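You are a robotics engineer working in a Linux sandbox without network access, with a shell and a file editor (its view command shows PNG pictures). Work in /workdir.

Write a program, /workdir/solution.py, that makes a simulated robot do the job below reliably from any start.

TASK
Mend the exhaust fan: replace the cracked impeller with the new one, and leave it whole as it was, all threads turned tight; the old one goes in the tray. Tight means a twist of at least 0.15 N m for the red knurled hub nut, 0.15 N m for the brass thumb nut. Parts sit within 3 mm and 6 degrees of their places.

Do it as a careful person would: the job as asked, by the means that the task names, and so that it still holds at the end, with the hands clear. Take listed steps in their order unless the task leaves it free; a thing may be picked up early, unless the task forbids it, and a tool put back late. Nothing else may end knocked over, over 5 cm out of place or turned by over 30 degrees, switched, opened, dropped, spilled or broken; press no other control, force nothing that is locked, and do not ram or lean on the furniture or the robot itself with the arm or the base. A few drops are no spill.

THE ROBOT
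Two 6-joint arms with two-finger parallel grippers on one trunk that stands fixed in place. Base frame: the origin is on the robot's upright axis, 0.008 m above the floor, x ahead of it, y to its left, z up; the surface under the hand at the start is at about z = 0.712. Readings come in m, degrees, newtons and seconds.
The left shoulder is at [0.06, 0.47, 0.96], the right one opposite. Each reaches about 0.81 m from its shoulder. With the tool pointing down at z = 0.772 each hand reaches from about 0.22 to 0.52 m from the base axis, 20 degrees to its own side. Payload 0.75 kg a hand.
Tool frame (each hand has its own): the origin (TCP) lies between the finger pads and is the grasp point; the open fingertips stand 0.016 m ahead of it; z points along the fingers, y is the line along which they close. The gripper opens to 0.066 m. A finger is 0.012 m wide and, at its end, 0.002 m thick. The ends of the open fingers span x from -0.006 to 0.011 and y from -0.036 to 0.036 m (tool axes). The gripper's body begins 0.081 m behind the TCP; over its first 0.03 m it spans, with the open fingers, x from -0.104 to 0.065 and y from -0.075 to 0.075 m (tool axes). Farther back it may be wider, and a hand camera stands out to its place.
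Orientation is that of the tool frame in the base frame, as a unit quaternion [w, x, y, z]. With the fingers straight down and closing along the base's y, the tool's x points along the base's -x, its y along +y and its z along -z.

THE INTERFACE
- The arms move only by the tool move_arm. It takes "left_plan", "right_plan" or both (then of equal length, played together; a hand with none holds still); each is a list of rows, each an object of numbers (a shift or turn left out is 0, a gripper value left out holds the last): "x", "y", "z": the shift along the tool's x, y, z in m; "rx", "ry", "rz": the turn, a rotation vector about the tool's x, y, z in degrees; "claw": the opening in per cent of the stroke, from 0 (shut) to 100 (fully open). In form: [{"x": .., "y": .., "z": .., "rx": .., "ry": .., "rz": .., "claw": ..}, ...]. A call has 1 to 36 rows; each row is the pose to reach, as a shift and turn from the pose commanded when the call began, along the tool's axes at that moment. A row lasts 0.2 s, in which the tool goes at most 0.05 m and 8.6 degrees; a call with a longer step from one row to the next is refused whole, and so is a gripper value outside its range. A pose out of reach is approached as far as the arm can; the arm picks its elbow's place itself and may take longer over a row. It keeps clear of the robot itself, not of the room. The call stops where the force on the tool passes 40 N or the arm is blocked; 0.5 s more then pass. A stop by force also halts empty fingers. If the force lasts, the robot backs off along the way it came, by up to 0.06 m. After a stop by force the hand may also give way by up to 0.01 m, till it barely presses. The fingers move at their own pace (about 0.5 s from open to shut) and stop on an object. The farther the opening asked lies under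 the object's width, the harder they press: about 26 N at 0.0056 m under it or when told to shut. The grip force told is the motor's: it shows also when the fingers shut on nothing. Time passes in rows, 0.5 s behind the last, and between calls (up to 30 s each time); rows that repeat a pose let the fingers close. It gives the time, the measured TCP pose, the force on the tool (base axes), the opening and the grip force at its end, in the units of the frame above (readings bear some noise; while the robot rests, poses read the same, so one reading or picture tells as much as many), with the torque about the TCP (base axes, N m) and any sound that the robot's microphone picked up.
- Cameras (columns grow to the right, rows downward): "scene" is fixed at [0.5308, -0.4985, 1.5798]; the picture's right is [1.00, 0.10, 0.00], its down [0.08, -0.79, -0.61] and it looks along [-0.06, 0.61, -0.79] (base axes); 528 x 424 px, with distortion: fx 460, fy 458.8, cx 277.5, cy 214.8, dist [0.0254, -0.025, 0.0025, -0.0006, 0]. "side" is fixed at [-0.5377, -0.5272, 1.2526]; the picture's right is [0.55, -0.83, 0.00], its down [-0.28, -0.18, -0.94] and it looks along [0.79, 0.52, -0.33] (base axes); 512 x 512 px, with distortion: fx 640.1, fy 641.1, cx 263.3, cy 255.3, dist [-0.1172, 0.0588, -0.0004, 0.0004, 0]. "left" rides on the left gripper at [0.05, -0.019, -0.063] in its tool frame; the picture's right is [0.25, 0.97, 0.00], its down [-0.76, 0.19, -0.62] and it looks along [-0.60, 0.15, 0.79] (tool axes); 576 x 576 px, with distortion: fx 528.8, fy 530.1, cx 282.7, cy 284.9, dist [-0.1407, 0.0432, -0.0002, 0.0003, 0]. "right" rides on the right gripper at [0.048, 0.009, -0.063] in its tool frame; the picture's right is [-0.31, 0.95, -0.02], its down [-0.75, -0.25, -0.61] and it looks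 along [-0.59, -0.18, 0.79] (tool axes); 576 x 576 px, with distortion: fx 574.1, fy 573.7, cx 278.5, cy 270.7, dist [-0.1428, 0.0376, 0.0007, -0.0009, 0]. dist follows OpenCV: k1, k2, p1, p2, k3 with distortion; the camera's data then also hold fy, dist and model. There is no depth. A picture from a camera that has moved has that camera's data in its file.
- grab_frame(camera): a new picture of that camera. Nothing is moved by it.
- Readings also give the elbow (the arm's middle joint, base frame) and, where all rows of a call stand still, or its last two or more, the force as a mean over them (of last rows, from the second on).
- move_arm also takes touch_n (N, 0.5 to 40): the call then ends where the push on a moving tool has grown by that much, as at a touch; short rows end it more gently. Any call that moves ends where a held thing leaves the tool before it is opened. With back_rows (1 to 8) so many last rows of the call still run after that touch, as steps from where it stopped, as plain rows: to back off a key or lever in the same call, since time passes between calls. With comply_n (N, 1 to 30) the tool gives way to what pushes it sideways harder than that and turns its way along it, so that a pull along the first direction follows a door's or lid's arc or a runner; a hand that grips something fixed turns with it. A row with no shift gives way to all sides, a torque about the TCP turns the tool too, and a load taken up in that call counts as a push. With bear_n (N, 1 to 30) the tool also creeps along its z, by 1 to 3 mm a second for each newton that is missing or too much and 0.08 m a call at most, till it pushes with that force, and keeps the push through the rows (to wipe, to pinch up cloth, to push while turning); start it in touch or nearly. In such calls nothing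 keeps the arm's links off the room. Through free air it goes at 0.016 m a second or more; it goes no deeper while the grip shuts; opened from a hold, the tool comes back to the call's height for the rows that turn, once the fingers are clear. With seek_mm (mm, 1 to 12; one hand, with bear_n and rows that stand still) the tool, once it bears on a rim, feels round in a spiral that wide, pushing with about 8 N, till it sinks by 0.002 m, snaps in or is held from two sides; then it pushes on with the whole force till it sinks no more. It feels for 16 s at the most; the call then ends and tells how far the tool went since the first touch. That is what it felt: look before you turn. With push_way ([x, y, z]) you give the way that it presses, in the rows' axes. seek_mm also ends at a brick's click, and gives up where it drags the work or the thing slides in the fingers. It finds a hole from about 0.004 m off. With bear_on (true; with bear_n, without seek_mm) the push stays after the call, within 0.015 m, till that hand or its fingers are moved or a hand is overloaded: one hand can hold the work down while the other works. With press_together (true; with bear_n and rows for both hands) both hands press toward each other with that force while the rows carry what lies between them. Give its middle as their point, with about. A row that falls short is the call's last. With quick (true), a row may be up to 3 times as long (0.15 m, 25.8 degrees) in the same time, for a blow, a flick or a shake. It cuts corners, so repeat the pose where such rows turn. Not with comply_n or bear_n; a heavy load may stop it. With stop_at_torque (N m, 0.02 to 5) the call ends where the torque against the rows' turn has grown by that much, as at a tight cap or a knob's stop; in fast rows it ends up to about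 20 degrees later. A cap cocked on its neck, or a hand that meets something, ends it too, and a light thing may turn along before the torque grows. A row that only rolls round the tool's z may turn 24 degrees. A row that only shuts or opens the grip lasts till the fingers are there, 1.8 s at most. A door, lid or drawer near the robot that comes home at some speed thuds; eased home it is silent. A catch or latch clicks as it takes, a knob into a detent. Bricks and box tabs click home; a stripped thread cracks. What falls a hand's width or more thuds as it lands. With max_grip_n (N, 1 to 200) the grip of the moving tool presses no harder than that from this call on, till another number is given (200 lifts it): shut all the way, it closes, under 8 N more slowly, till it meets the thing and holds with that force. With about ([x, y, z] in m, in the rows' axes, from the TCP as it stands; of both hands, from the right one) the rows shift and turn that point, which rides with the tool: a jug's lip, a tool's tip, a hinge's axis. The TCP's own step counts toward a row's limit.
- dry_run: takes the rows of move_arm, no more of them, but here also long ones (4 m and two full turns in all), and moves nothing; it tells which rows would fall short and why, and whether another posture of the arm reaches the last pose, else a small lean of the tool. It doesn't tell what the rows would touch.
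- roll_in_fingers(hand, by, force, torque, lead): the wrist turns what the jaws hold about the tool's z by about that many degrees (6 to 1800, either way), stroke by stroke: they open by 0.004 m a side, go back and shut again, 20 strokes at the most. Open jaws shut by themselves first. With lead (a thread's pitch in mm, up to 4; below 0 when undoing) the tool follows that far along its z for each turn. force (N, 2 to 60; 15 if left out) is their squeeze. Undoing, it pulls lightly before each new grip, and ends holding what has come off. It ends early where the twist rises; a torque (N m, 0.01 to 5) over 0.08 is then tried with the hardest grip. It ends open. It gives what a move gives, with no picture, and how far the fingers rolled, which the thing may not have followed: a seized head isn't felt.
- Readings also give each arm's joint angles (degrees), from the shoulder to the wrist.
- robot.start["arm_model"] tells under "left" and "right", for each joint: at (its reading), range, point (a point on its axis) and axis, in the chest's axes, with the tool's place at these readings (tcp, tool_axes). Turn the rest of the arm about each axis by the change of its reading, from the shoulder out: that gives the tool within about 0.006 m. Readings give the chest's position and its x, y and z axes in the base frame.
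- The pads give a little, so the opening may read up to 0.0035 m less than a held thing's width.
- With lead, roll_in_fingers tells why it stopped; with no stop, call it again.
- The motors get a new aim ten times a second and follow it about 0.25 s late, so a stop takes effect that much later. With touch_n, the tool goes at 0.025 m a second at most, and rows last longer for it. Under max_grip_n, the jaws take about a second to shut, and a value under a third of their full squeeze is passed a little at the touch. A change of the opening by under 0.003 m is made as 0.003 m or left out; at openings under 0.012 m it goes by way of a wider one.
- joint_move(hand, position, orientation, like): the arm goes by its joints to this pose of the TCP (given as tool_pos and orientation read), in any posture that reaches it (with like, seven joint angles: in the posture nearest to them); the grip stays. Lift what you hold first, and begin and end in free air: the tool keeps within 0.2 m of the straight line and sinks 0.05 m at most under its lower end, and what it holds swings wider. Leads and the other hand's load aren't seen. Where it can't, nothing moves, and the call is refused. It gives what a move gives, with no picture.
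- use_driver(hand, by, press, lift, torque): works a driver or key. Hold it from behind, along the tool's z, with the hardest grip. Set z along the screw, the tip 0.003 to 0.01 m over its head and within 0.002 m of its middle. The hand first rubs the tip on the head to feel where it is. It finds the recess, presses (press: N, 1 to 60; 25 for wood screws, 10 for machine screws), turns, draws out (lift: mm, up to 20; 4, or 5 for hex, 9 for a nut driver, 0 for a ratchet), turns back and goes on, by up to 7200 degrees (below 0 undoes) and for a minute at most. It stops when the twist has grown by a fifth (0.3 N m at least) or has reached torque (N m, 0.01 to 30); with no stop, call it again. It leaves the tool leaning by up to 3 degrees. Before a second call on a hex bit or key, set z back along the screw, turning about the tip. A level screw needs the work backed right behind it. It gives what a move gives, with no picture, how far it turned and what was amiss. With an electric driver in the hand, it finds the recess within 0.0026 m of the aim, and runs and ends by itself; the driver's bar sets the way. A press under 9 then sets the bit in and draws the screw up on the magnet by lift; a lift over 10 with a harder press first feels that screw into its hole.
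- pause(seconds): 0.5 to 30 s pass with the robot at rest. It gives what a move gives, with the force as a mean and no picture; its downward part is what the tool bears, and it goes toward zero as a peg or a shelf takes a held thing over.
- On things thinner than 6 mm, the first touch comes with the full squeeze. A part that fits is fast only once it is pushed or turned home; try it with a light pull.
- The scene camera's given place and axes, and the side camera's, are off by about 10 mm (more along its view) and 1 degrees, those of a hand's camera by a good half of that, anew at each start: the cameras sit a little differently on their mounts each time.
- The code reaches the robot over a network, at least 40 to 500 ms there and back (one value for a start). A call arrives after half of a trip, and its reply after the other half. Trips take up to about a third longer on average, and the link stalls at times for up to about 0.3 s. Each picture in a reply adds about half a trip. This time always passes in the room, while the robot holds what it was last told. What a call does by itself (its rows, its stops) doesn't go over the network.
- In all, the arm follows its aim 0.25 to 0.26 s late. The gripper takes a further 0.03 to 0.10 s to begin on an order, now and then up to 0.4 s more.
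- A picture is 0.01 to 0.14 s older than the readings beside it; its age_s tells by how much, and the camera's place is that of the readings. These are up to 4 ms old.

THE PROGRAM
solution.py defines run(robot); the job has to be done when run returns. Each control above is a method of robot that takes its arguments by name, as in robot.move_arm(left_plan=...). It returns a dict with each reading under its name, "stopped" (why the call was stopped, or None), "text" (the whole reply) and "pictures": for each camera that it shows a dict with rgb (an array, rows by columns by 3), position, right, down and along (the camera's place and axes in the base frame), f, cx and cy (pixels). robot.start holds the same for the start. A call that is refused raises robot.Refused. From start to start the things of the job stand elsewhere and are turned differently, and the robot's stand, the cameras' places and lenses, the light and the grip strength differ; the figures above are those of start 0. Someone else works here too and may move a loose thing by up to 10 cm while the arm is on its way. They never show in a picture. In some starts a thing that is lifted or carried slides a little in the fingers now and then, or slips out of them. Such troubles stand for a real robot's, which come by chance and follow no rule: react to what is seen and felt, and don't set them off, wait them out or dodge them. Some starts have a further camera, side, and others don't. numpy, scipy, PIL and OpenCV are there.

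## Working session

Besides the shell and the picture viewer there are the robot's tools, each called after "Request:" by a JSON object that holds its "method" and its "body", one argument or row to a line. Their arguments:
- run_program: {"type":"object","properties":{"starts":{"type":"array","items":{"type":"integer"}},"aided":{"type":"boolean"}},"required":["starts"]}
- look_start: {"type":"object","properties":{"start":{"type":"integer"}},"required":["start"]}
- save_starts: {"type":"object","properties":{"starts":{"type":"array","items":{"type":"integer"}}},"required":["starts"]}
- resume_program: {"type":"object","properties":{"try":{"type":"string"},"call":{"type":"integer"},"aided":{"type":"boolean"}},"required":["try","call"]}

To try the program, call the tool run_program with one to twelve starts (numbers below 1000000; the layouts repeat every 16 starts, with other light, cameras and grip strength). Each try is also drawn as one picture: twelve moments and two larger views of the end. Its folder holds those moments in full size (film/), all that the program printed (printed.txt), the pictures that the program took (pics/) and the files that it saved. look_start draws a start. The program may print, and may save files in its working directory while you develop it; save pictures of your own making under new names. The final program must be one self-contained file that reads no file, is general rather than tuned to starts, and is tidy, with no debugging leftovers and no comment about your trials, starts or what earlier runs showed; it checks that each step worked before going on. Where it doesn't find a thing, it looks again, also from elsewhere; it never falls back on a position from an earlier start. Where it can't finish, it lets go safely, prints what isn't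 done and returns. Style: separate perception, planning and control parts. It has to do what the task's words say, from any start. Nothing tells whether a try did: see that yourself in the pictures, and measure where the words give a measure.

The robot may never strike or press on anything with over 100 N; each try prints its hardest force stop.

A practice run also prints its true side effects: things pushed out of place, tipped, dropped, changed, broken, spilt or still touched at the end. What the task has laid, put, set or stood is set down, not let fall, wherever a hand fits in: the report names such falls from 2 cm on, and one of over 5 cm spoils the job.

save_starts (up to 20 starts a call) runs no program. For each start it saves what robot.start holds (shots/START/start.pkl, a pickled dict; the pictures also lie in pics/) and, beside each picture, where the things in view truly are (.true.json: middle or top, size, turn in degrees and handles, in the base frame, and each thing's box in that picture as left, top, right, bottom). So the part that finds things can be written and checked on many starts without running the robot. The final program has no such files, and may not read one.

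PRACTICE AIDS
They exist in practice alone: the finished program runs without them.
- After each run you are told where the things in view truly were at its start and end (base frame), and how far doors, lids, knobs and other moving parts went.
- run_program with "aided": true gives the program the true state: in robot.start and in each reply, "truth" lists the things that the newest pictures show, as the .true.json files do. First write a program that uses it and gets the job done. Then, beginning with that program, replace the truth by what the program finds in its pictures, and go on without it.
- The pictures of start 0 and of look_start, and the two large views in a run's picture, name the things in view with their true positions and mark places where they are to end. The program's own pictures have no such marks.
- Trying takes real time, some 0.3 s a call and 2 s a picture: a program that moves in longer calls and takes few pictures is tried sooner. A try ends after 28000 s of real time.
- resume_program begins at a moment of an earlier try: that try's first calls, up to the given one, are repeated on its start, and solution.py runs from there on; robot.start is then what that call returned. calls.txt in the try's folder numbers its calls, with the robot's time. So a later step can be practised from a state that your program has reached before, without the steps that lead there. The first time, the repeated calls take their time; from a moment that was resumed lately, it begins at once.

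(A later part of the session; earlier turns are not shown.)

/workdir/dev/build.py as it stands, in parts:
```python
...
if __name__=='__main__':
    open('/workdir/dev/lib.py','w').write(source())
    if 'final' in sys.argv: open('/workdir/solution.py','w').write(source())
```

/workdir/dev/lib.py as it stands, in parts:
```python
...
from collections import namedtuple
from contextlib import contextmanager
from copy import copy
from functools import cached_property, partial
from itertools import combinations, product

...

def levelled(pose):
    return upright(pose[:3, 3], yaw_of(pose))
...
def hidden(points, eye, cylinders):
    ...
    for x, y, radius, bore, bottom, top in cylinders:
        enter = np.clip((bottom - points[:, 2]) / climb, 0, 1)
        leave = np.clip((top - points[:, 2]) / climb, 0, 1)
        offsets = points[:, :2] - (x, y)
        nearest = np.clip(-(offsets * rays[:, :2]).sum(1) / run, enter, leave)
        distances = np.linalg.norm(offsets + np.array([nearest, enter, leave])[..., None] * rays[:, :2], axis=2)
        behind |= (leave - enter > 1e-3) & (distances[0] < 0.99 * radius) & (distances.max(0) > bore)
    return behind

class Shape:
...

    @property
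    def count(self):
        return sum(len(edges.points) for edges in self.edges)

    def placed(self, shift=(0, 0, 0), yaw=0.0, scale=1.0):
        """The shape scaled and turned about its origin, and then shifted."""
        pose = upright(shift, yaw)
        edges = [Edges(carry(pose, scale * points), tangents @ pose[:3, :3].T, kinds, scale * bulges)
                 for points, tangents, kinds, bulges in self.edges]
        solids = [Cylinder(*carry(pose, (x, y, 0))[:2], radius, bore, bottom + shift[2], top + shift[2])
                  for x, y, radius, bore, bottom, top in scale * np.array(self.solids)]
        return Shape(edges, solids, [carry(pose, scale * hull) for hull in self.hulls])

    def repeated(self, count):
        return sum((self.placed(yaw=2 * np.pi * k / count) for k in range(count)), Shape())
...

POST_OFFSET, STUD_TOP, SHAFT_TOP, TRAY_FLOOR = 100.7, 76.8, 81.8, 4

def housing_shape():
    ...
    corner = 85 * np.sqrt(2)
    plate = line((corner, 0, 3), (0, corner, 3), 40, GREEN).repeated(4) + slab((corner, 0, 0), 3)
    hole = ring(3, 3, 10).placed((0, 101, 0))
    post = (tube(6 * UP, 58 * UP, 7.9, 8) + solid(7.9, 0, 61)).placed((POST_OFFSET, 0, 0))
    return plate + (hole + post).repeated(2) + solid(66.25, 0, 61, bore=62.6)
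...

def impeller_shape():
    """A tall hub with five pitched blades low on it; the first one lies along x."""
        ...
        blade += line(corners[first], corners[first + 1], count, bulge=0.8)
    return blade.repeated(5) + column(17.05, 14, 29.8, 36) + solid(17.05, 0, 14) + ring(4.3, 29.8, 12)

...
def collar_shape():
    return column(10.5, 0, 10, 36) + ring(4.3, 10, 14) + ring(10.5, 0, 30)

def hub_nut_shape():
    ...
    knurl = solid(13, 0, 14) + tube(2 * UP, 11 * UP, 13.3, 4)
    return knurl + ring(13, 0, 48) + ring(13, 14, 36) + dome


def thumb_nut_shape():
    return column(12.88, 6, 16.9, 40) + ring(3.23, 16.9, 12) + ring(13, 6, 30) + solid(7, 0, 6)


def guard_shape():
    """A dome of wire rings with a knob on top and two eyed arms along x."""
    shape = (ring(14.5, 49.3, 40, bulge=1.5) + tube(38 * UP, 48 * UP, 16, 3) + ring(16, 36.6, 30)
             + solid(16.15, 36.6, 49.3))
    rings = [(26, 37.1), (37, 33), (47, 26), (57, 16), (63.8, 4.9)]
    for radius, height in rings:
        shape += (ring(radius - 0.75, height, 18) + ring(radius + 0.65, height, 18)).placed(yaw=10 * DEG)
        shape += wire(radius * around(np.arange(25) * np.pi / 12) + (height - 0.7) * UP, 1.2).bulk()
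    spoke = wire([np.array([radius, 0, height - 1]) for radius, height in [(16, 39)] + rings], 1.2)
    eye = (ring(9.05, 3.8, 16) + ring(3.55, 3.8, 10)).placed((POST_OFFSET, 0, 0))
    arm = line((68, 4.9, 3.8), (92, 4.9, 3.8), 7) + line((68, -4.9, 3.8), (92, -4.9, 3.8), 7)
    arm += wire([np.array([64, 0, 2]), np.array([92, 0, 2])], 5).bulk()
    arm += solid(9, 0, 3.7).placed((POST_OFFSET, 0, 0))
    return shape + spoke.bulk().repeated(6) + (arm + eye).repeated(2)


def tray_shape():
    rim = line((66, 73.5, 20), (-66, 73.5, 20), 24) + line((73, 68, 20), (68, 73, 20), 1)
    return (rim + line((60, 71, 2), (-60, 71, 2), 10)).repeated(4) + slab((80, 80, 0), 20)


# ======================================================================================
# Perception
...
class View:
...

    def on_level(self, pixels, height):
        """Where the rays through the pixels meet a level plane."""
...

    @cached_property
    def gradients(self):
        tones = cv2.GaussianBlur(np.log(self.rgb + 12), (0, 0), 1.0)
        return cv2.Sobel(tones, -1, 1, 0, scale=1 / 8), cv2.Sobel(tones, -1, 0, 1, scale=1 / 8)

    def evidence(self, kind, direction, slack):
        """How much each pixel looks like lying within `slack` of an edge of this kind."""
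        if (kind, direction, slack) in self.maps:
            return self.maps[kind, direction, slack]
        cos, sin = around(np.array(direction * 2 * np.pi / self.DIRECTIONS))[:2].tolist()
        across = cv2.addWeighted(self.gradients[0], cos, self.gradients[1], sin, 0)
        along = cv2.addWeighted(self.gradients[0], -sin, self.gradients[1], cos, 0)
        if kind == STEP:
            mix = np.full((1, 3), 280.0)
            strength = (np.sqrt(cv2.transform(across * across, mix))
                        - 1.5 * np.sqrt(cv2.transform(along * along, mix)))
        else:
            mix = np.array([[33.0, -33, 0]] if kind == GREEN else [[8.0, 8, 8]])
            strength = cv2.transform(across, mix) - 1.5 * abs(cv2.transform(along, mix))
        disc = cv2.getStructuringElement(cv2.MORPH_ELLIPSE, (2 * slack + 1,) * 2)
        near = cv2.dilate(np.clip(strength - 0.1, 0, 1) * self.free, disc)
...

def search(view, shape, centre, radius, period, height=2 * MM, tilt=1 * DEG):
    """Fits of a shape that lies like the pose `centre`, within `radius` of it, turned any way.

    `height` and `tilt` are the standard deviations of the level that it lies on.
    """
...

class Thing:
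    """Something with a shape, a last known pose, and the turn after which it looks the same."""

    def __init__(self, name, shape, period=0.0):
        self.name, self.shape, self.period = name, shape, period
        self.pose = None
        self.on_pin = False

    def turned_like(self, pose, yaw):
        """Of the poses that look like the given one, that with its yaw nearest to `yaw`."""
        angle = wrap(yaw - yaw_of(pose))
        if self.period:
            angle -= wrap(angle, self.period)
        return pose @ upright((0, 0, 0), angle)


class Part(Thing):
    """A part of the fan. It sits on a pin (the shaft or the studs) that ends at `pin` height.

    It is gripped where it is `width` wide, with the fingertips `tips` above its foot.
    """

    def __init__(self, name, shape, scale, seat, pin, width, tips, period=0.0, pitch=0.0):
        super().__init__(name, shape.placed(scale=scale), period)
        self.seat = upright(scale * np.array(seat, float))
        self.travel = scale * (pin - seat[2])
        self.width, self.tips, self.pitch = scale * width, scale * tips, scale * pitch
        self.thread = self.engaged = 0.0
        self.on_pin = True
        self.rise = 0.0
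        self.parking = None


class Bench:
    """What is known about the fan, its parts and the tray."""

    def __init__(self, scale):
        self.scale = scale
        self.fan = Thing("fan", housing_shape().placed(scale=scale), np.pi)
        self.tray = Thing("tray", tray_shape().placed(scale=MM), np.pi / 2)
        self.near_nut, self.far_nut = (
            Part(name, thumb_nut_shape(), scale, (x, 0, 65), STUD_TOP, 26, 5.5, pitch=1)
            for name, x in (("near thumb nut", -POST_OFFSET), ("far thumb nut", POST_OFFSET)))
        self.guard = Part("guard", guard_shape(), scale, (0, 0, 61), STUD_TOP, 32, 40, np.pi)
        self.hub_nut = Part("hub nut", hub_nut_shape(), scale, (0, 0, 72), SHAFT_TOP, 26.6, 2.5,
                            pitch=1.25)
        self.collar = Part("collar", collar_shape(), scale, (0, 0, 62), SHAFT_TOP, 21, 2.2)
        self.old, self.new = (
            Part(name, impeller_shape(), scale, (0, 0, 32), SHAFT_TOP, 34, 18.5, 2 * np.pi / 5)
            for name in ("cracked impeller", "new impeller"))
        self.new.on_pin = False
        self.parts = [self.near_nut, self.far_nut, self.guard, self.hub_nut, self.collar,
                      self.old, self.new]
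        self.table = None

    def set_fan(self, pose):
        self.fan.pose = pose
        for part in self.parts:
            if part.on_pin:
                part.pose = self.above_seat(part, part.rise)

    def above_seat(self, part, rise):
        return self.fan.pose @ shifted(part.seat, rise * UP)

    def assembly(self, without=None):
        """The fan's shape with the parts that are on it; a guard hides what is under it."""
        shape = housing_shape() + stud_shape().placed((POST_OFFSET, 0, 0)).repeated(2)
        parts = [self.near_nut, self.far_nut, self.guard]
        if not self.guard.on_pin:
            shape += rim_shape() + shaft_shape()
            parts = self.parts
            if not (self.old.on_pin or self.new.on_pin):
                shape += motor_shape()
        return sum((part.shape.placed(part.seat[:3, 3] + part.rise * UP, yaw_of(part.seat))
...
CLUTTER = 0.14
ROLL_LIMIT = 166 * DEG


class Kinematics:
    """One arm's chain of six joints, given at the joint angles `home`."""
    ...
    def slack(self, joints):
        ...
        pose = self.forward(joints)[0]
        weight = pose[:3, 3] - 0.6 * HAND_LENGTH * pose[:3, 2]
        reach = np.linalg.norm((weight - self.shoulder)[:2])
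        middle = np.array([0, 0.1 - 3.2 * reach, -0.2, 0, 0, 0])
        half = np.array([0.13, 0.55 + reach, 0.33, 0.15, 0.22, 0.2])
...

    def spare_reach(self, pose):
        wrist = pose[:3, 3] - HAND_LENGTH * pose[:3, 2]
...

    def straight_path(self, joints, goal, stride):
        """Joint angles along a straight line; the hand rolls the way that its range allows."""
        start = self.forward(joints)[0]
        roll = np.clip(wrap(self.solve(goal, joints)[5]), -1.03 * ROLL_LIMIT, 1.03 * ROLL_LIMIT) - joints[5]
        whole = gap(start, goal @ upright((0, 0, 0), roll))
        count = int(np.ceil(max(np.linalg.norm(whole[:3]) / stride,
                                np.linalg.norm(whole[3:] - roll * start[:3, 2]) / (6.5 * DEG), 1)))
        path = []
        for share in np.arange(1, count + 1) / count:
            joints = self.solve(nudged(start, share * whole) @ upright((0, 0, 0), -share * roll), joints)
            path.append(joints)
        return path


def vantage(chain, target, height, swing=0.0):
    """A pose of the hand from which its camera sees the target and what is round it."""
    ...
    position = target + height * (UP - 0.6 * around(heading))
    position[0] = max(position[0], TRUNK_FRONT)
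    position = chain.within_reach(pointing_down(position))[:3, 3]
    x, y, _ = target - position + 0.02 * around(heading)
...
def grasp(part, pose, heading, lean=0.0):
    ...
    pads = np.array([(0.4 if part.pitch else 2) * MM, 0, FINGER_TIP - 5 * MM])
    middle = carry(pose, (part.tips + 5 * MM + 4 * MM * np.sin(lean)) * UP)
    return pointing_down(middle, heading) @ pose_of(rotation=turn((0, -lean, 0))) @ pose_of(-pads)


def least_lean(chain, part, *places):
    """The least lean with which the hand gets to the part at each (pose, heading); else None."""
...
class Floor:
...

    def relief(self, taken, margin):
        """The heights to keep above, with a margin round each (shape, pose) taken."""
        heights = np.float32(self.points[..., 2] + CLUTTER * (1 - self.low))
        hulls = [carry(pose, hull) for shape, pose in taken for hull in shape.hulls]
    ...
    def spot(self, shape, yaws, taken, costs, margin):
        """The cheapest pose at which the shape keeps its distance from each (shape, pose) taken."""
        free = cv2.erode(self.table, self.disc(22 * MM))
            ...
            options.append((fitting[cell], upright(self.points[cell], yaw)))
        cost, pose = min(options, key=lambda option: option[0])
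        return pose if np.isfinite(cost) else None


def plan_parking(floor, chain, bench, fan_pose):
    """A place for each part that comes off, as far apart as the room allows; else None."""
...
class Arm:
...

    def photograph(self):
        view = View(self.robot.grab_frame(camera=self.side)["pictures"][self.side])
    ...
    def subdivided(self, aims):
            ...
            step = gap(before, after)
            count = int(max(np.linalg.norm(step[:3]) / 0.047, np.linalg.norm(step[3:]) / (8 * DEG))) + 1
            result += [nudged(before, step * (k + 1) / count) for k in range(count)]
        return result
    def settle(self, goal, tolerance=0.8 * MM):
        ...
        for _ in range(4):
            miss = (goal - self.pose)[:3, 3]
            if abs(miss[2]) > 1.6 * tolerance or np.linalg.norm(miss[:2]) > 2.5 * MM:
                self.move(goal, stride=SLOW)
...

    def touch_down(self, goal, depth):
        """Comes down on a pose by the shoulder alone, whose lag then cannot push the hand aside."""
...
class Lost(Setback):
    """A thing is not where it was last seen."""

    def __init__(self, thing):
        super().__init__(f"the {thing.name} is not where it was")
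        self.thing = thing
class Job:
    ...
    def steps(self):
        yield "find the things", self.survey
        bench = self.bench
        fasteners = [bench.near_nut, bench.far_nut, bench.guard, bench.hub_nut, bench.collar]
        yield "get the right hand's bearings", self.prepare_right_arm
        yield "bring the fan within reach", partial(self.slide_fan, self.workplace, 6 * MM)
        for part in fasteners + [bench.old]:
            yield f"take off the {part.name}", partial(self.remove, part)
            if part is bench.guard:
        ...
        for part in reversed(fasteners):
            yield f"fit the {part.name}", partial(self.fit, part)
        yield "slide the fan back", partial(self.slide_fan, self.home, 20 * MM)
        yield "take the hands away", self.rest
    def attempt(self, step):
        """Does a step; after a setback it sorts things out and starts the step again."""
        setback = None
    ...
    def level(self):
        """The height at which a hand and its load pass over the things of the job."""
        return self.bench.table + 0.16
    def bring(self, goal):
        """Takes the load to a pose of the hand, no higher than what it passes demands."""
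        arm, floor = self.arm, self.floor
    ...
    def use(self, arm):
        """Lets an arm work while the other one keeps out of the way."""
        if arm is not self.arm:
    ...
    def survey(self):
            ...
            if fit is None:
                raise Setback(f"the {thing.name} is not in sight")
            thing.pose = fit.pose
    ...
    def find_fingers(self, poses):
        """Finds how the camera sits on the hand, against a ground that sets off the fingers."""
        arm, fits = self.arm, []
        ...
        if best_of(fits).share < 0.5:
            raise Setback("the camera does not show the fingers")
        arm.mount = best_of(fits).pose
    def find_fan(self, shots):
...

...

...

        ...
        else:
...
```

View /workdir/v/a.png

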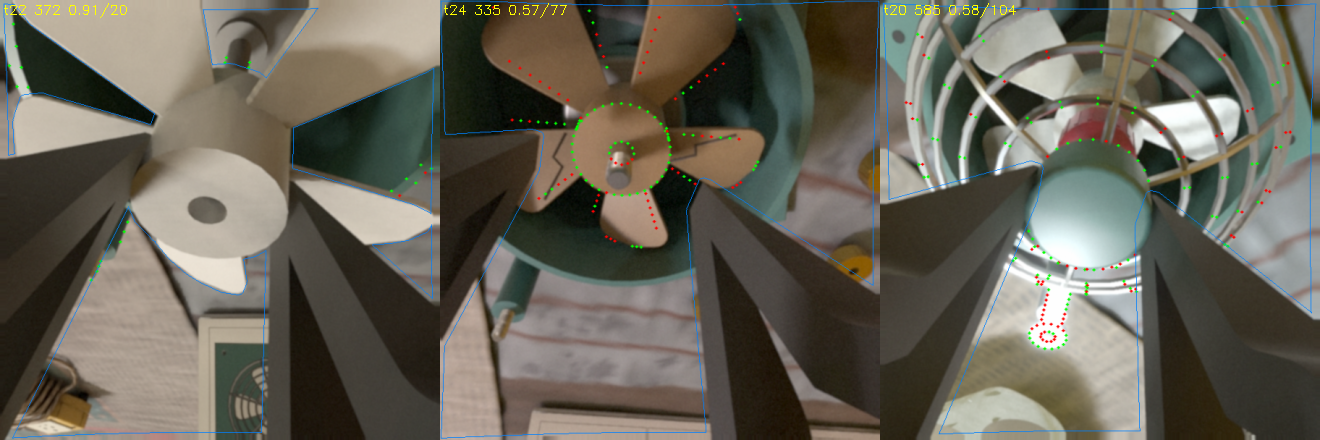

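```bash
cd /workdir && python - <<'E'
import re,glob,numpy as np
for f in sorted(glob.glob('/workdir/runs/02[26]*/out.txt')+glob.glob('/workdir/runs/015*/out.txt')):
    step='';k=0
    for l in open(f):
        if l.startswith('==='): step=' '.join(l.split()[3:-1]);k=0
        m=re.search(r'(\d+) +held \[(.*?)\] \[(.*?)\] (\d\.\d\d)/(\d+)',l)
        if m:
            k+=1;a,b=(np.array(m[i].split(),float) for i in(2,3))
            if k<4 and (np.linalg.norm(a)>1.7 or np.linalg.norm(b)>3): print(f.split('/')[-2],step,k,m[1],a,b,m[4])
E
cd dev; python - <<'E'
from tools import *
o=[]
for run in runs('026'):
  for r in records(run):
    s=r['state']
    if s and s['load'] and 'nut' in s['load'] and s['things']['new impeller'][1]:
        h=s['hold'];c=carry(h,.009*UP);o.append([c[0]*1000,c[1]*1000,np.arctan2(-h[0,2],-h[2,2])/DEG,h[1,2]/DEG])
print(np.percentile(o,[0,5,50,95,100],axis=0).round(1))
E
```

```text
022_start0 take off the hub nut 1 324 [-0.4  0.1  0.3] [-0.4  3.5 -0. ] 0.79
022_start0 fit the collar 3 459 [-0.5  0.3  0.2] [2.4 4.5 0. ] 0.96
022_start0 fit the hub nut 1 483 [ 0.4 -0.4 -0. ] [-0.6  3.8 -0. ] 0.73
022_start1 take off the cracked impeller 2 338 [ 1.3 -0.7 -0.1] [-1.2 -1.2 -3.7] 0.85
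022_start13 take off the guard 2 239 [-0.1 -0.2 -3.2] [-0.3  0.  -0.8] 0.81
022_start13 take off the hub nut 1 312 [-0.5  0.  -0.2] [-0.2  3.8 -0. ] 0.94
022_start13 fit the new impeller 3 375 [-1.8  0.9  0.2] [ 2.1  4.6 -2.1] 0.87
022_start13 fit the collar 3 422 [-0.5  0.1  0.2] [ 2.9 11.5 -0. ] 0.96
022_start13 fit the hub nut 1 437 [-0.1  0.  -0.2] [1.4 3.2 0. ] 0.91
022_start14 take off the guard 3 234 [-0.4  0.1 -3.2] [-0.1  0.4 -0.4] 0.74
022_start14 take off the collar 1 326 [ 1.4 -1.  -0. ] [-0.2 -0.4  0. ] 0.98
022_start14 take off the collar 3 330 [ 0.  -0.  -1.9] [-0.1  0.2 -0. ] 0.98
022_start14 fit the hub nut 1 482 [ 0.1 -0.1 -0.1] [1.9 2.4 0. ] 0.90
022_start14 fit the far thumb nut 1 894 [ 0.3 -0.5 -1.3] [-2.8 -1.1 -0. ] 0.91
022_start15 fit the new impeller 3 437 [-1.5  0.7  0.2] [1.9 3.7 1.4] 0.86
022_start3 take off the hub nut 1 328 [ 0.3 -0.  -0.5] [1.9 2.7 0. ] 0.92
022_start3 fit the new impeller 1 387 [ 1.1 -1.2  0.4] [-0.1 -0.1  3.5] 0.88
022_start4 take off the hub nut 1 299 [-0.6  0.1  0.3] [-0.4  3.5  0. ] 0.71
022_start4 fit the collar 1 430 [-1.5  0.8  0.3] [0.3 0.6 0. ] 0.98
022_start4 fit the hub nut 1 453 [ 0.1 -0.2  0.3] [0.7 3.7 0. ] 0.76
022_start5 take off the guard 2 217 [-1.2  0.  -6.2] [-1.2  0.4 -0.1] 0.84
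022_start5 take off the hub nut 1 294 [ 0.1  0.  -0.5] [-0.   3.4 -0. ] 0.88
022_start5 fit the new impeller 1 375 [-1.5  1.2 -0. ] [ 0.3  0.  -0.8] 0.92
022_start5 fit the guard 1 592 [ 0.4  0.7 -3.9] [ 0.1 -0.7 -0.1] 0.70
022_start5 fit the far thumb nut 3 631 [-0.4  0.9  1.5] [ 5.5  3.1 -0. ] 0.87
022_start5 fit the near thumb nut 3 797 [-1.4  1.4  0.9] [10.8 11.7 -0. ] 0.98
022_start6 take off the hub nut 1 289 [-0.6 -0.1  0. ] [-0.8  3.1  0. ] 0.79
022_start6 fit the new impeller 1 348 [-1.8  1.   0.6] [ 0.1  0.5 -0.5] 0.91
026_start16 fit the collar 3 436 [-0.3  0.2 -0. ] [1.3 3.2 0. ] 0.98
026_start18 take off the guard 3 324 [-1.2 -1.7 -4.9] [0.4 0.9 3.1] 0.59
026_start18 lay the cracked impeller in the tray 1 483 [ 0.4 -0.2 -0. ] [-0.3 -0.2 -4.6] 0.83
026_start18 fit the collar 1 523 [-0.1  0.2 -1.9] [-0. -0.  0.] 0.94
026_start18 fit the collar 3 536 [-0.5  0.4  0.2] [ 3.2  3.9 -0. ] 1.00
026_start19 fit the far thumb nut 3 604 [-0.8  2.   1.8] [-0.  -0.6 -0. ] 0.96
026_start24 take off the cracked impeller 1 342 [ 0.6 -0.1  0.3] [-0.3  0.5 12.8] 0.84
026_start26 fit the hub nut 1 445 [ 0.6 -1.7  0.6] [-0.8  0.3  0. ] 0.94
026_start30 take off the cracked impeller 3 337 [-0.1  0.1 -0.1] [ 0.2  0.2 -3.1] 0.91
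026_start30 fit the new impeller 3 363 [ 0.3 -0.9  0. ] [-1.6 -0.5 -5. ] 0.88
026_start31 take off the cracked impeller 1 330 [ 0.5 -0.2  0.1] [-0.1 -0.3 -3.4] 0.82
[[-1.  -0.2 -1.  -1.6]
 [-0.5 -0.2 -0.7 -0.7]
 [ 0.4  0.  -0.1 -0. ]
 [ 1.6  0.1  0.3  0.4]
 [ 2.1  0.2  0.4  0.5]]
```

```bash
cd /workdir && cp -r src /tmp/src_026 && cat > /tmp/e.py <<'E'
import sys; sys.path.insert(0,'/workdir/dev')
from ed import *
# ---------------- shapes
sub('b','''        enter = np.clip((bottom - points[:, 2]) / climb, 0, 1)
        leave = np.clip((top - points[:, 2]) / climb, 0, 1)
''','''        enter, leave = np.sort(np.clip(([[bottom], [top]] - points[:, 2]) / climb, 0, 1), 0)
''')
sub('b','''        distances = np.linalg.norm(offsets + np.array([nearest, enter, leave])[..., None] * rays[:, :2], axis=2)
        behind |= (leave - enter > 1e-3) & (distances[0] < 0.99 * radius) & (distances.max(0) > bore)
''','''        shares = np.array([nearest, enter, leave])[..., None]
        radii = np.linalg.norm(offsets + shares * rays[:, :2], axis=2)
        behind |= (leave - enter > 1e-3) & (radii[0] < 0.99 * radius) & (radii.max(0) > bore)
''')
sub('b','''    def placed(self, shift=(0, 0, 0), yaw=0.0, scale=1.0):
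        """The shape scaled and turned about its origin, and then shifted."""
        pose = upright(shift, yaw)
        edges = [Edges(carry(pose, scale * points), tangents @ pose[:3, :3].T, kinds, scale * bulges)
                 for points, tangents, kinds, bulges in self.edges]
        solids = [Cylinder(*carry(pose, (x, y, 0))[:2], radius, bore, bottom + shift[2], top + shift[2])
''','''    @cached_property
    def corners(self):
        return np.concatenate(self.hulls)

    @property
    def radius(self):
        return np.linalg.norm(self.corners[:, :2], axis=1).max()

    def laid(self, position, rotation):
        """The pose in which the shape, turned that way, lies on a level surface at a position."""
        corners = self.corners @ rotation.T
        return pose_of(position - np.r_[corners.mean(0)[:2], corners[:, 2].min()], rotation)

    def placed(self, shift=(0, 0, 0), yaw=0.0, scale=1.0):
        """The shape scaled and turned about its origin, and then shifted."""
        pose, lift = upright(shift, yaw), shift[2]
        edges = [Edges(carry(pose, scale * points), along @ pose[:3, :3].T, kinds, scale * bulges)
                 for points, along, kinds, bulges in self.edges]
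        solids = [Cylinder(*carry(pose, (x, y, 0))[:2], radius, bore, bottom + lift, top + lift)
''')
put('b','slab','''
def block(low, high):
    return Shape(hulls=[np.array(list(product(*zip(low, high))), float)])
''')
sub('b','''    plate = line((corner, 0, 3), (0, corner, 3), 40, GREEN).repeated(4) + slab((corner, 0, 0), 3)
''','''    plate = line((corner, 0, 3), (0, corner, 3), 40, GREEN).repeated(4)
    plate += block((-85, -85, 0), (85, 85, 3)).placed(yaw=45 * DEG)
''')
sub('b','''def impeller_shape():''','''def hub_shape():
    return column(17.05, 14, 29.8, 36) + solid(17.05, 0, 14) + ring(4.3, 29.8, 12)


def impeller_shape():''')
sub('b','''    return blade.repeated(5) + column(17.05, 14, 29.8, 36) + solid(17.05, 0, 14) + ring(4.3, 29.8, 12)''','''    return blade.repeated(5) + hub_shape()''')
sub('b','''ring(4.3, 10, 14) + ring(10.5, 0, 30)''','''ring(10.5, 0, 30) + ring(4.3, 10, 14) + ring(4.3, 0, 14)''')
sub('b','''ring(13, 14, 36) + dome''','''ring(13, 14, 36) + dome + ring(4.2, 0, 14)''')
put('b','thumb_nut_shape','''
def thumb_nut_shape():
    neck = solid(7, 0, 6) + ring(7, 0, 20) + ring(3.23, 0, 12)
    return column(12.88, 6, 16.9, 40) + ring(3.23, 16.9, 12) + ring(13, 6, 30) + neck
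''')
put('b','guard_shape','''
def guard_shape():
    """A dome of wire rings with a knob on top and two eyed arms along x."""
    shape = (ring(14.5, 49.3, 40, bulge=1.5) + tube(38 * UP, 48 * UP, 16, 3) + ring(16, 36.6, 30)
             + solid(16.15, 36.6, 49.3))
    rings = [(26, 37.1), (37, 33), (47, 26), (57, 16), (63.8, 4.9)]
    circle = around(np.arange(25) * np.pi / 12)
    for radius, height in rings:
        flanks = ring(radius - 0.75, height, 18) + ring(radius + 0.65, height, 18)
        shape += flanks.placed(yaw=10 * DEG) + wire(radius * circle + (height - 0.7) * UP)
    spoke = wire([np.array([radius, 0, height - 1]) for radius, height in [(16, 39)] + rings])
    eye = ring(9.05, 3.8, 16) + ring(3.55, 3.8, 10) + solid(9, 0, 3.7)
    arm = line((68, 4.9, 3.8), (92, 4.9, 3.8), 7) + line((68, -4.9, 3.8), (92, -4.9, 3.8), 7)
    arm += block((62, -5, 0), (95, 5, 3.8)) + eye.placed((POST_OFFSET, 0, 0))
    return shape + spoke.repeated(6) + arm.repeated(2)
''')
put('b','wire','''
def wire(corners):
    """The bulk of a thin wire."""
    ball = 1.2 * np.r_[np.eye(3), -np.eye(3)]
    return Shape(hulls=[np.r_[start + ball, end + ball]
                        for start, end in zip(corners, corners[1:])])
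''')
put('b','bulk','')
put('b','tray_shape','''
def tray_shape():
    rim = line((66, 73.5, 20), (-66, 73.5, 20), 24) + line((73, 68, 20), (68, 73, 20), 1)
    wall = rim + line((60, 71, 2), (-60, 71, 2), 10) + block((-77, 71, 0), (77, 77, 20))
    return wall.repeated(4) + block((-80, -80, 0), (80, 80, TRAY_FLOOR))
''')
# ---------------- perception
put('c','Thing','''
class Thing:
    """Something with a shape, a last known pose, and the turn after which it looks the same."""

    def __init__(self, name, shape, period=0.0):
        self.name, self.shape, self.period = name, shape, period
        self.pose = None
        self.on_pin = False

    def turned_like(self, pose, yaw):
        """Of the poses that look like the given one, that with its yaw nearest to `yaw`."""
        angle = wrap(yaw - yaw_of(pose))
        if self.period:
            angle -= wrap(angle, self.period)
        return pose @ upright((0, 0, 0), angle)

    def period_at(self, pose):
        """The turn about the vertical after which it looks the same in that pose; 0 for any."""
        return 2 * np.pi if on_edge(pose) else self.period
''')
put('c','Part','''
class Part(Thing):
    """A part of the fan. It sits on a pin (the shaft or the studs) that ends at `pin` height.

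    It is gripped where it is `width` wide, with the fingertips `tips` above its foot. After a
    fall it may lie at one of the `tilts` (degrees).
    """

    def __init__(self, name, shape, scale, seat, pin, width, tips, period=0.0, pitch=0.0,
                 tilts=(0,)):
        super().__init__(name, shape.placed(scale=scale), period)
        self.seat = upright(scale * np.array(seat, float))
        self.travel = scale * (pin - seat[2])
        self.width, self.tips, self.pitch = scale * width, scale * tips, scale * pitch
        self.tilts = np.array(tilts) * DEG
        self.holes = np.zeros((1, 3))
        self.on_pin = True
        self.rise = self.thread = self.engaged = 0.0
''')
put('c','Bench','''
class Bench:
    """What is known about the fan, its parts and the tray."""

    def __init__(self, scale):
        self.scale = scale
        self.fan = Thing("fan", housing_shape().placed(scale=scale), np.pi)
        self.tray = Thing("tray", tray_shape().placed(scale=MM), np.pi / 2)
        self.near_nut, self.far_nut = (
            Part(name, thumb_nut_shape(), scale, (x, 0, 65), STUD_TOP, 26, 5.5, pitch=1,
                 tilts=(0, 45, 90, 180))
            for name, x in (("near thumb nut", -POST_OFFSET), ("far thumb nut", POST_OFFSET)))
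        self.guard = Part("guard", guard_shape(), scale, (0, 0, 61), STUD_TOP, 32, 40, np.pi)
        self.guard.holes = scale * np.array([(-POST_OFFSET, 0, 0), (POST_OFFSET, 0, 0)])
        self.hub_nut = Part("hub nut", hub_nut_shape(), scale, (0, 0, 72), SHAFT_TOP, 26.6, 2.5,
                            pitch=1.25, tilts=(0, 90, 180))
        self.collar = Part("collar", collar_shape(), scale, (0, 0, 62), SHAFT_TOP, 21, 2.2,
                           tilts=(0, 90))
        self.old, self.new = (
            Part(name, impeller_shape(), scale, (0, 0, HUB_SEAT), SHAFT_TOP, 34, 18.5, 72 * DEG)
            for name in ("cracked impeller", "new impeller"))
        self.new.on_pin = False
        self.fasteners = [self.near_nut, self.far_nut, self.guard, self.hub_nut, self.collar]
        self.parts = self.fasteners + [self.old, self.new]
        self.table = None

    def note(self, thing, pose):
        thing.pose = pose
        for part in self.parts:
            if part.on_pin and thing is self.fan:
                part.pose = self.above_seat(part, part.rise)

    def above_seat(self, part, rise):
        return self.fan.pose @ shifted(part.seat, rise * UP)

    def offset(self, part, pose):
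        """How far at most a part's holes are beside their pins, and above their seats."""
        seat = self.above_seat(part, 0)
        gaps = carry(inverse(seat) @ part.turned_like(pose, yaw_of(seat)), part.holes) - part.holes
        return np.linalg.norm(gaps[:, :2], axis=1).max(), gaps[:, 2].max()

    def assembly(self):
        """The fan's shape with the parts that are on it, less the blades, which may turn."""
        shape = housing_shape() + stud_shape().placed((POST_OFFSET, 0, 0)).repeated(2)
        parts = [self.near_nut, self.far_nut, self.guard]
        if not self.guard.on_pin:
            covered = self.old.on_pin or self.new.on_pin
            shape += rim_shape() + shaft_shape()
            shape += hub_shape().placed(HUB_SEAT * UP) if covered else motor_shape()
            parts = self.fasteners
        return sum((part.shape.placed(part.seat[:3, 3] + part.rise * UP)
                    for part in parts if part.on_pin), shape.placed(scale=self.scale))

    def shape_of(self, thing):
        return self.assembly() if thing is self.fan else thing.shape

    def standing(self, *besides):
        """The things whose places on the table are known."""
        things = [self.fan, self.tray] + [part for part in self.parts if not part.on_pin]
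        return [thing for thing in things if thing.pose is not None and thing not in besides]

    def obstacles(self, *besides):
        return [(self.shape_of(thing), thing.pose) for thing in self.standing(*besides)]

    def in_tray(self, pose):
        return abs(carry(inverse(self.tray.pose), pose[:3, 3])[:2]).max() < 30 * MM

    def rests(self, thing, view):
        """How a thing may lie: its tilt and height over the table, and the doubts of both."""
        if thing is self.tray:
            return [(0, 0, 1 * DEG, 0.04 * (view.camera[2, 3] - self.table))]
        if thing is self.fan or thing.pose is None:
            return [(0, 0, 1 * DEG, 3 * MM)]
        if thing.period:
            return [(0, lift, 6 * DEG, 7 * MM) for lift in np.array([3, 35, 65]) * MM]
        return [(tilt, 0, 2 * DEG, 3 * MM) for tilt in thing.tilts]

    def scan(self, view, thing, near=None):
        """Good fits of a thing, best first: anywhere in the view, or close to a position."""
        others = self.standing(thing, self.tray)
        if thing in self.parts and thing.pose is not None:
            others = [part for part in self.parts if part is not thing]
        for other in others:
            view = view.without(self.shape_of(other).hulls, other.pose)
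        eye, fits = view.camera[:3, 3], []
        centre, radius = (eye, 1.6 * (eye[2] - self.table)) if near is None else (near, 0)
        for tilt, lift, *doubts in self.rests(thing, view):
            pose = thing.shape.laid(np.r_[centre[:2], self.table + lift], turn((0, tilt, 0)))
            fits += search(view, self.shape_of(thing), pose, radius, thing.period_at(pose), *doubts)
        fits = [fit for fit in fits if fit.share > 0.7 and fit.count > 0.3 * thing.shape.count]
        if thing is self.tray:
            fits = [fit._replace(pose=view.onto_level(fit.pose, self.table)) for fit in fits]
        return sorted(fits, key=quality, reverse=True)
''')
sub('b','POST_OFFSET, STUD_TOP, SHAFT_TOP, TRAY_FLOOR = 100.7, 76.8, 81.8, 4','POST_OFFSET, STUD_TOP, SHAFT_TOP, HUB_SEAT, TRAY_FLOOR = 100.7, 76.8, 81.8, 32, 4')
sub('c','def search(view, shape, centre, radius, period, height=2 * MM, tilt=1 * DEG):','def search(view, shape, centre, radius, period, tilt, height):')
sub('c','`height` and `tilt` are','`tilt` and `height` are')
put('c','rays','')
put('c','on_level','''
    def onto_level(self, pose, height):
        """An upright pose, slid along the line of sight to a given height."""
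        eye = self.camera[:3, 3]
        ray = pose[:3, 3] - eye
        return upright(eye + ray * (height - eye[2]) / ray[2], yaw_of(pose))
''')
sub('a','''def levelled(pose):''','''def on_edge(pose):
    """Whether a thing lies neither upright nor upside down."""
    return np.sin(tilt_of(pose)) > np.sin(15 * DEG)


def levelled(pose):''')
# ---------------- planning
sub('d','ROLL_LIMIT = 166 * DEG\n','ROLL_LIMIT = 166 * DEG\nLEAN_LIMIT = 36 * DEG\nFINGER_PLAY = 14 * MM\n')
put('d','straight_path','''
    def straight_path(self, joints, goal, stride):
        """Joint angles along a straight line; the hand rolls the way that its range allows."""
        start, limit = self.forward(joints)[0], 1.03 * ROLL_LIMIT
        roll = np.clip(wrap(self.solve(goal, joints)[5]), -limit, limit) - joints[5]
        whole = gap(start, goal @ upright((0, 0, 0), roll))
        angle = np.linalg.norm(whole[3:] - roll * start[:3, 2])
        count = int(np.ceil(max(np.linalg.norm(whole[:3]) / stride, angle / (6.5 * DEG), 1)))
        path = []
        for share in np.arange(1, count + 1) / count:
            pose = nudged(start, share * whole) @ upright((0, 0, 0), -share * roll)
            joints = self.solve(pose, joints)
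            path.append(joints)
        return path
''')
sub('d','''    position[0] = max(position[0], TRUNK_FRONT)
''','''    position[:2] = np.clip(position[:2], (TRUNK_FRONT, -0.5), (np.inf, 0.5))
''')
sub('d','''    middle = carry(pose, (part.tips + 5 * MM + 4 * MM * np.sin(lean)) * UP)
''','''    middle = carry(pose, (part.tips + 5 * MM) * UP) + 4 * MM * abs(np.sin(lean)) * UP
''')
put('d','least_lean','''
def slant_of(hold):
    """How far the fingers have to lean for a part that is held this way to stand upright."""
    return np.arctan2(-hold[0, 2], -hold[2, 2])


def gets_to(chain, part, place, slant):
    """Whether the arm is long enough to stand a part that it holds at a slant at a place."""
    lean = min(max(slant, -0.8 * slant), LEAN_LIMIT)
    return chain.spare_reach(grasp(part, place, chain.bearing(place[:3, 3]), lean)) > 10 * MM


def headings(chain, pose, first, step):
    """The headings, in steps from the first, to which the wrist rolls at a pose, with costs."""
    bearing = chain.bearing(pose[:3, 3])
    rolls = wrap(first - bearing + step * np.arange(round(2 * np.pi / step)))
    return [(bearing + roll, 0.05 * abs(roll)) for roll in rolls if abs(roll) < 155 * DEG]


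def grips(chain, room, part, first, limit, place):
    """Yields cost, heading and lean of the ways to take a part with a slant within the limit.

    With a place, only those with which the arm can set the part down there.
    """
    x, y, _ = part.pose[:3, 2]
    steps = (np.arctan2(y, x), np.pi) if on_edge(part.pose) else (first, part.period or 30 * DEG)
    for (heading, cost), lean in product(headings(chain, part.pose, *steps),
                                         ladder(LEAN_LIMIT, 3 * DEG)):
        hand = grasp(part, part.pose, heading, lean)
        slant = slant_of(inverse(hand) @ part.pose)
        if abs(slant) < limit and (place is None or gets_to(chain, part, place, slant)):
            yield cost + abs(slant) + room.cost(chain, hand, part), heading, lean


def landings(chain, room, part, hold, place):
    """Yields the cost and the part's pose for the ways to set a held part down at a place."""
    slant = slant_of(hold)
    for lean in np.r_[np.clip(slant, -LEAN_LIMIT, LEAN_LIMIT), ladder(LEAN_LIMIT, 6 * DEG)]:
        hand = place[:3, :3] @ (turn((0, lean - slant, 0)) @ hold[:3, :3]).T
        oblong = part.period == np.pi
        steps = (yaw_of(hand), np.pi) if oblong else (chain.bearing(place[:3, 3]), 30 * DEG)
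        for heading, cost in headings(chain, place, *steps):
            rotation = turn(UP * (heading - yaw_of(hand))) @ hand @ hold[:3, :3]
            pose = part.shape.laid(place[:3, 3], rotation)
            yield cost + 2 * abs(lean - slant) + room.cost(chain, pose @ inverse(hold), part), pose


def cheapest(options):
    """The feasible ones of options that begin with their cost, cheapest first."""
    return sorted((option for option in options if np.isfinite(option[0])),
                  key=lambda option: option[0])[:60]
''')
sub('d','''    def relief(self, taken, margin):
        """The heights to keep above, with a margin round each (shape, pose) taken."""
        heights = np.float32(self.points[..., 2] + CLUTTER * (1 - self.low))''','''    def bears(self, pose):
        """Whether a thing in that pose would lie on or near the open table."""
        return self.distances(pose[:3, 3])[self.table > 0].min() < 40 * MM

    def samples(self, near):
        """Places spread over the table, the nearest to a position first."""
        wide = cv2.dilate(self.table, self.disc(30 * MM))[14::28, 14::28] > 0
        return sorted(self.points[14::28, 14::28][wide], key=lambda at: np.linalg.norm(at - near))

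    def relief(self, taken, margin, clutter=CLUTTER):
        """The heights to keep above, with a margin round each (shape, pose) taken."""
        heights = np.float32(self.points[..., 2] + clutter * (1 - self.low))''')
sub('d','''        """The cheapest pose at which the shape keeps its distance from each (shape, pose) taken."""''','''        """Cost and pose of the best place for a shape, clear of each (shape, pose) taken."""''')
sub('d','''        cost, pose = min(options, key=lambda option: option[0])
        return pose if np.isfinite(cost) else None
''','''        return min(options, key=lambda option: option[0])


class Room:
    """Judges how well a hand keeps clear of the known things, and of where others may stand."""

    def __init__(self, floor, obstacles):
        self.floor = floor
        self.known = floor.relief(obstacles, floor.CELL, clutter=0)
        self.unknown = floor.relief([], floor.CELL)

    def overlaps(self, hand, opening):
        """How deep the hand dips into either, on its way in along the fingers."""
        body, fingers = (carry(hand, np.concatenate([points - back * UP for back in (0, 0.03, 0.06)]))
                         for points in (hand_points(), np.concatenate(finger_hulls(opening))))
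        return -np.array([self.floor.headroom(self.known, np.r_[body, fingers]),
                          self.floor.headroom(self.unknown, body)])

    def cost(self, chain, hand, part):
        if chain.spare_reach(hand) < 4 * MM:
            return np.inf
        known, unknown = self.overlaps(hand, part.width + FINGER_PLAY).clip(0)
        if known > 10 * MM or unknown > 78 * MM:
            return np.inf
        return (known / 0.02) ** 2 + (unknown / 0.1) ** 3
''')
put('d','plan_parking','''
def spot_for(floor, part, taken, costs, margin):
    """Cost and pose of the best place for a part; an impeller may be turned any way there."""
    if part.period == np.pi:
        return floor.spot(part.shape, np.arange(-90, 31, 30) * DEG, taken, costs, margin)
    return floor.spot(solid(part.shape.radius, 0, 0), [0], taken, costs, margin)


def plan_parking(floor, chain, bench, fan_pose):
    """A place for each part that is on the fan, as far apart as the room allows; else None."""
    from_shoulder = floor.distances(chain.shoulder)
    from_fan = floor.distances(fan_pose[:3, 3])
    handy = (floor.roomy() & (floor.points[..., 0] > TRUNK_FRONT + 0.04)
             & (from_shoulder < WRIST_REACH - 0.025) & (from_fan > 0.13))
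    stretch = np.where(handy, 0.5 * abs(from_shoulder - 0.4), np.inf)
    order = (bench.guard, bench.old, bench.near_nut, bench.far_nut, bench.hub_nut, bench.collar)
    for margin in np.array([34, 28, 22, 16, 10]) * MM:
        taken = [(thing.shape, thing.pose) for thing in bench.standing()]
        taken += [(bench.fan.shape, fan_pose), (solid(0.11, 0, 0), bench.new.pose)]
        places = {}
        for part in (part for part in order if part.on_pin):
            large = bool(part.period)
            costs = stretch + abs(from_fan - (0.32 if large else 0))
            cost, places[part] = spot_for(floor, part, taken, costs, margin / (2 if large else 1))
            if np.isinf(cost):
                break
            taken.append((part.shape.repeated(6 if part is bench.old else 1), places[part]))
        else:
            return places
    return None


def open_place(floor, bench, part, chains):
    """An open place for a part within easy reach of these arms; the empty tray may serve."""
    reach = np.max([floor.distances(chain.shoulder) for chain in chains], 0)
    costs = ((reach - 0.35) / 0.25) ** 4
    options = []
    if len(chains) > 1 and not bench.in_tray(bench.old.pose) and part is not bench.guard:
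        cell = floor.distances(bench.tray.pose[:3, 3]).argmin()
        options.append((costs.flat[cell] + 0.1, bench.tray.pose))
    costs = np.where(floor.points[..., 0] > TRUNK_FRONT, costs + 0.1 * ~floor.roomy(), np.inf)
    for margin in np.array([9, 25, 45, 70, 100]) * MM:
        if part.shape.radius + margin < 0.14:
            cost, place = spot_for(floor, part, bench.obstacles(part), costs, margin)
            options.append((cost - 2 * margin, place))
    return next((place for _, place in cheapest(options)), None)
''')
# ---------------- control
put('e','play','''
    def row(self, aim):
        step = inverse(self.aim) @ aim
        numbers = np.r_[step[:3, 3], turn_vector(step) / DEG]
        return dict(zip(("x", "y", "z", "rx", "ry", "rz"), numbers.tolist()))

    def play(self, aims, claw=None):
        """Commands a series of poses, one for each row."""
        while aims:
            rows = [self.row(aim) for aim in takewhile(
                lambda aim: np.linalg.norm(gap(self.aim, aim)[3:]) < 120 * DEG, aims[:self.ROWS])]
            if claw is not None:
                rows[0]["claw"] = claw
            self.aim, aims = aims[len(rows) - 1], aims[len(rows):]
            self.send(rows)
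            if "out of reach" in self.reply["text"]:
                self.anchor()
                raise Setback("the hand does not get there")

    def reaches(self, goal):
        """Asks the robot whether the hand gets to a pose, with a little room toward the trunk."""
        path = self.chain.straight_path(self.joints, shifted(goal, (-4 * MM, 0, 0)), FAST)
        rows = [self.row(self.aim_for(joints)) for joints in path[::-5][::-1]]
        try:
            return "in reach" in self.robot.dry_run(**{f"{self.side}_plan": rows})["text"]
        except self.robot.Refused:
            return False
''')
put('e','trim','''
    def trim(self, step):
        """Shifts and turns the hand a little by the wrist alone, which is finer than the arm."""
        level = [0, 1, 5]
        change = np.linalg.solve(self.chain.forward(self.joints)[1][level, 3:], step[level])
        self.follow([self.joints, self.joints + np.r_[0, 0, 0, change]])
''')
sub('e','''            miss = (goal - self.pose)[:3, 3]
''','''            miss = gap(self.pose, goal)
''')
put('e','touch_down','''
    def touch_down(self, goal, depth, span):
        """Comes down on a pose by the shoulder alone, whose lag then cannot push the hand aside.

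        Points as far as `span` beside the hand have to land well too.
        """
        chain = self.chain
        above = chain.forward(chain.swung(chain.solve(goal, self.joints), -4.5 * MM))[0]
        self.move(above, stride=SLOW)
        self.settle(above, 1.8 * MM)
        for tolerance in np.linspace(0.35, 0.85, 7) * MM:
            miss = gap(chain.forward(chain.swung(self.joints, (self.pose - goal)[2, 3]))[0], goal)
            if np.linalg.norm(miss[:2]) + span * abs(miss[5]) < tolerance:
                break
            self.trim(miss)
        self.press((self.pose - goal)[2, 3] + depth)
''')
sub('e','''            count = int(max(np.linalg.norm(step[:3]) / 0.047, np.linalg.norm(step[3:]) / (8 * DEG))) + 1
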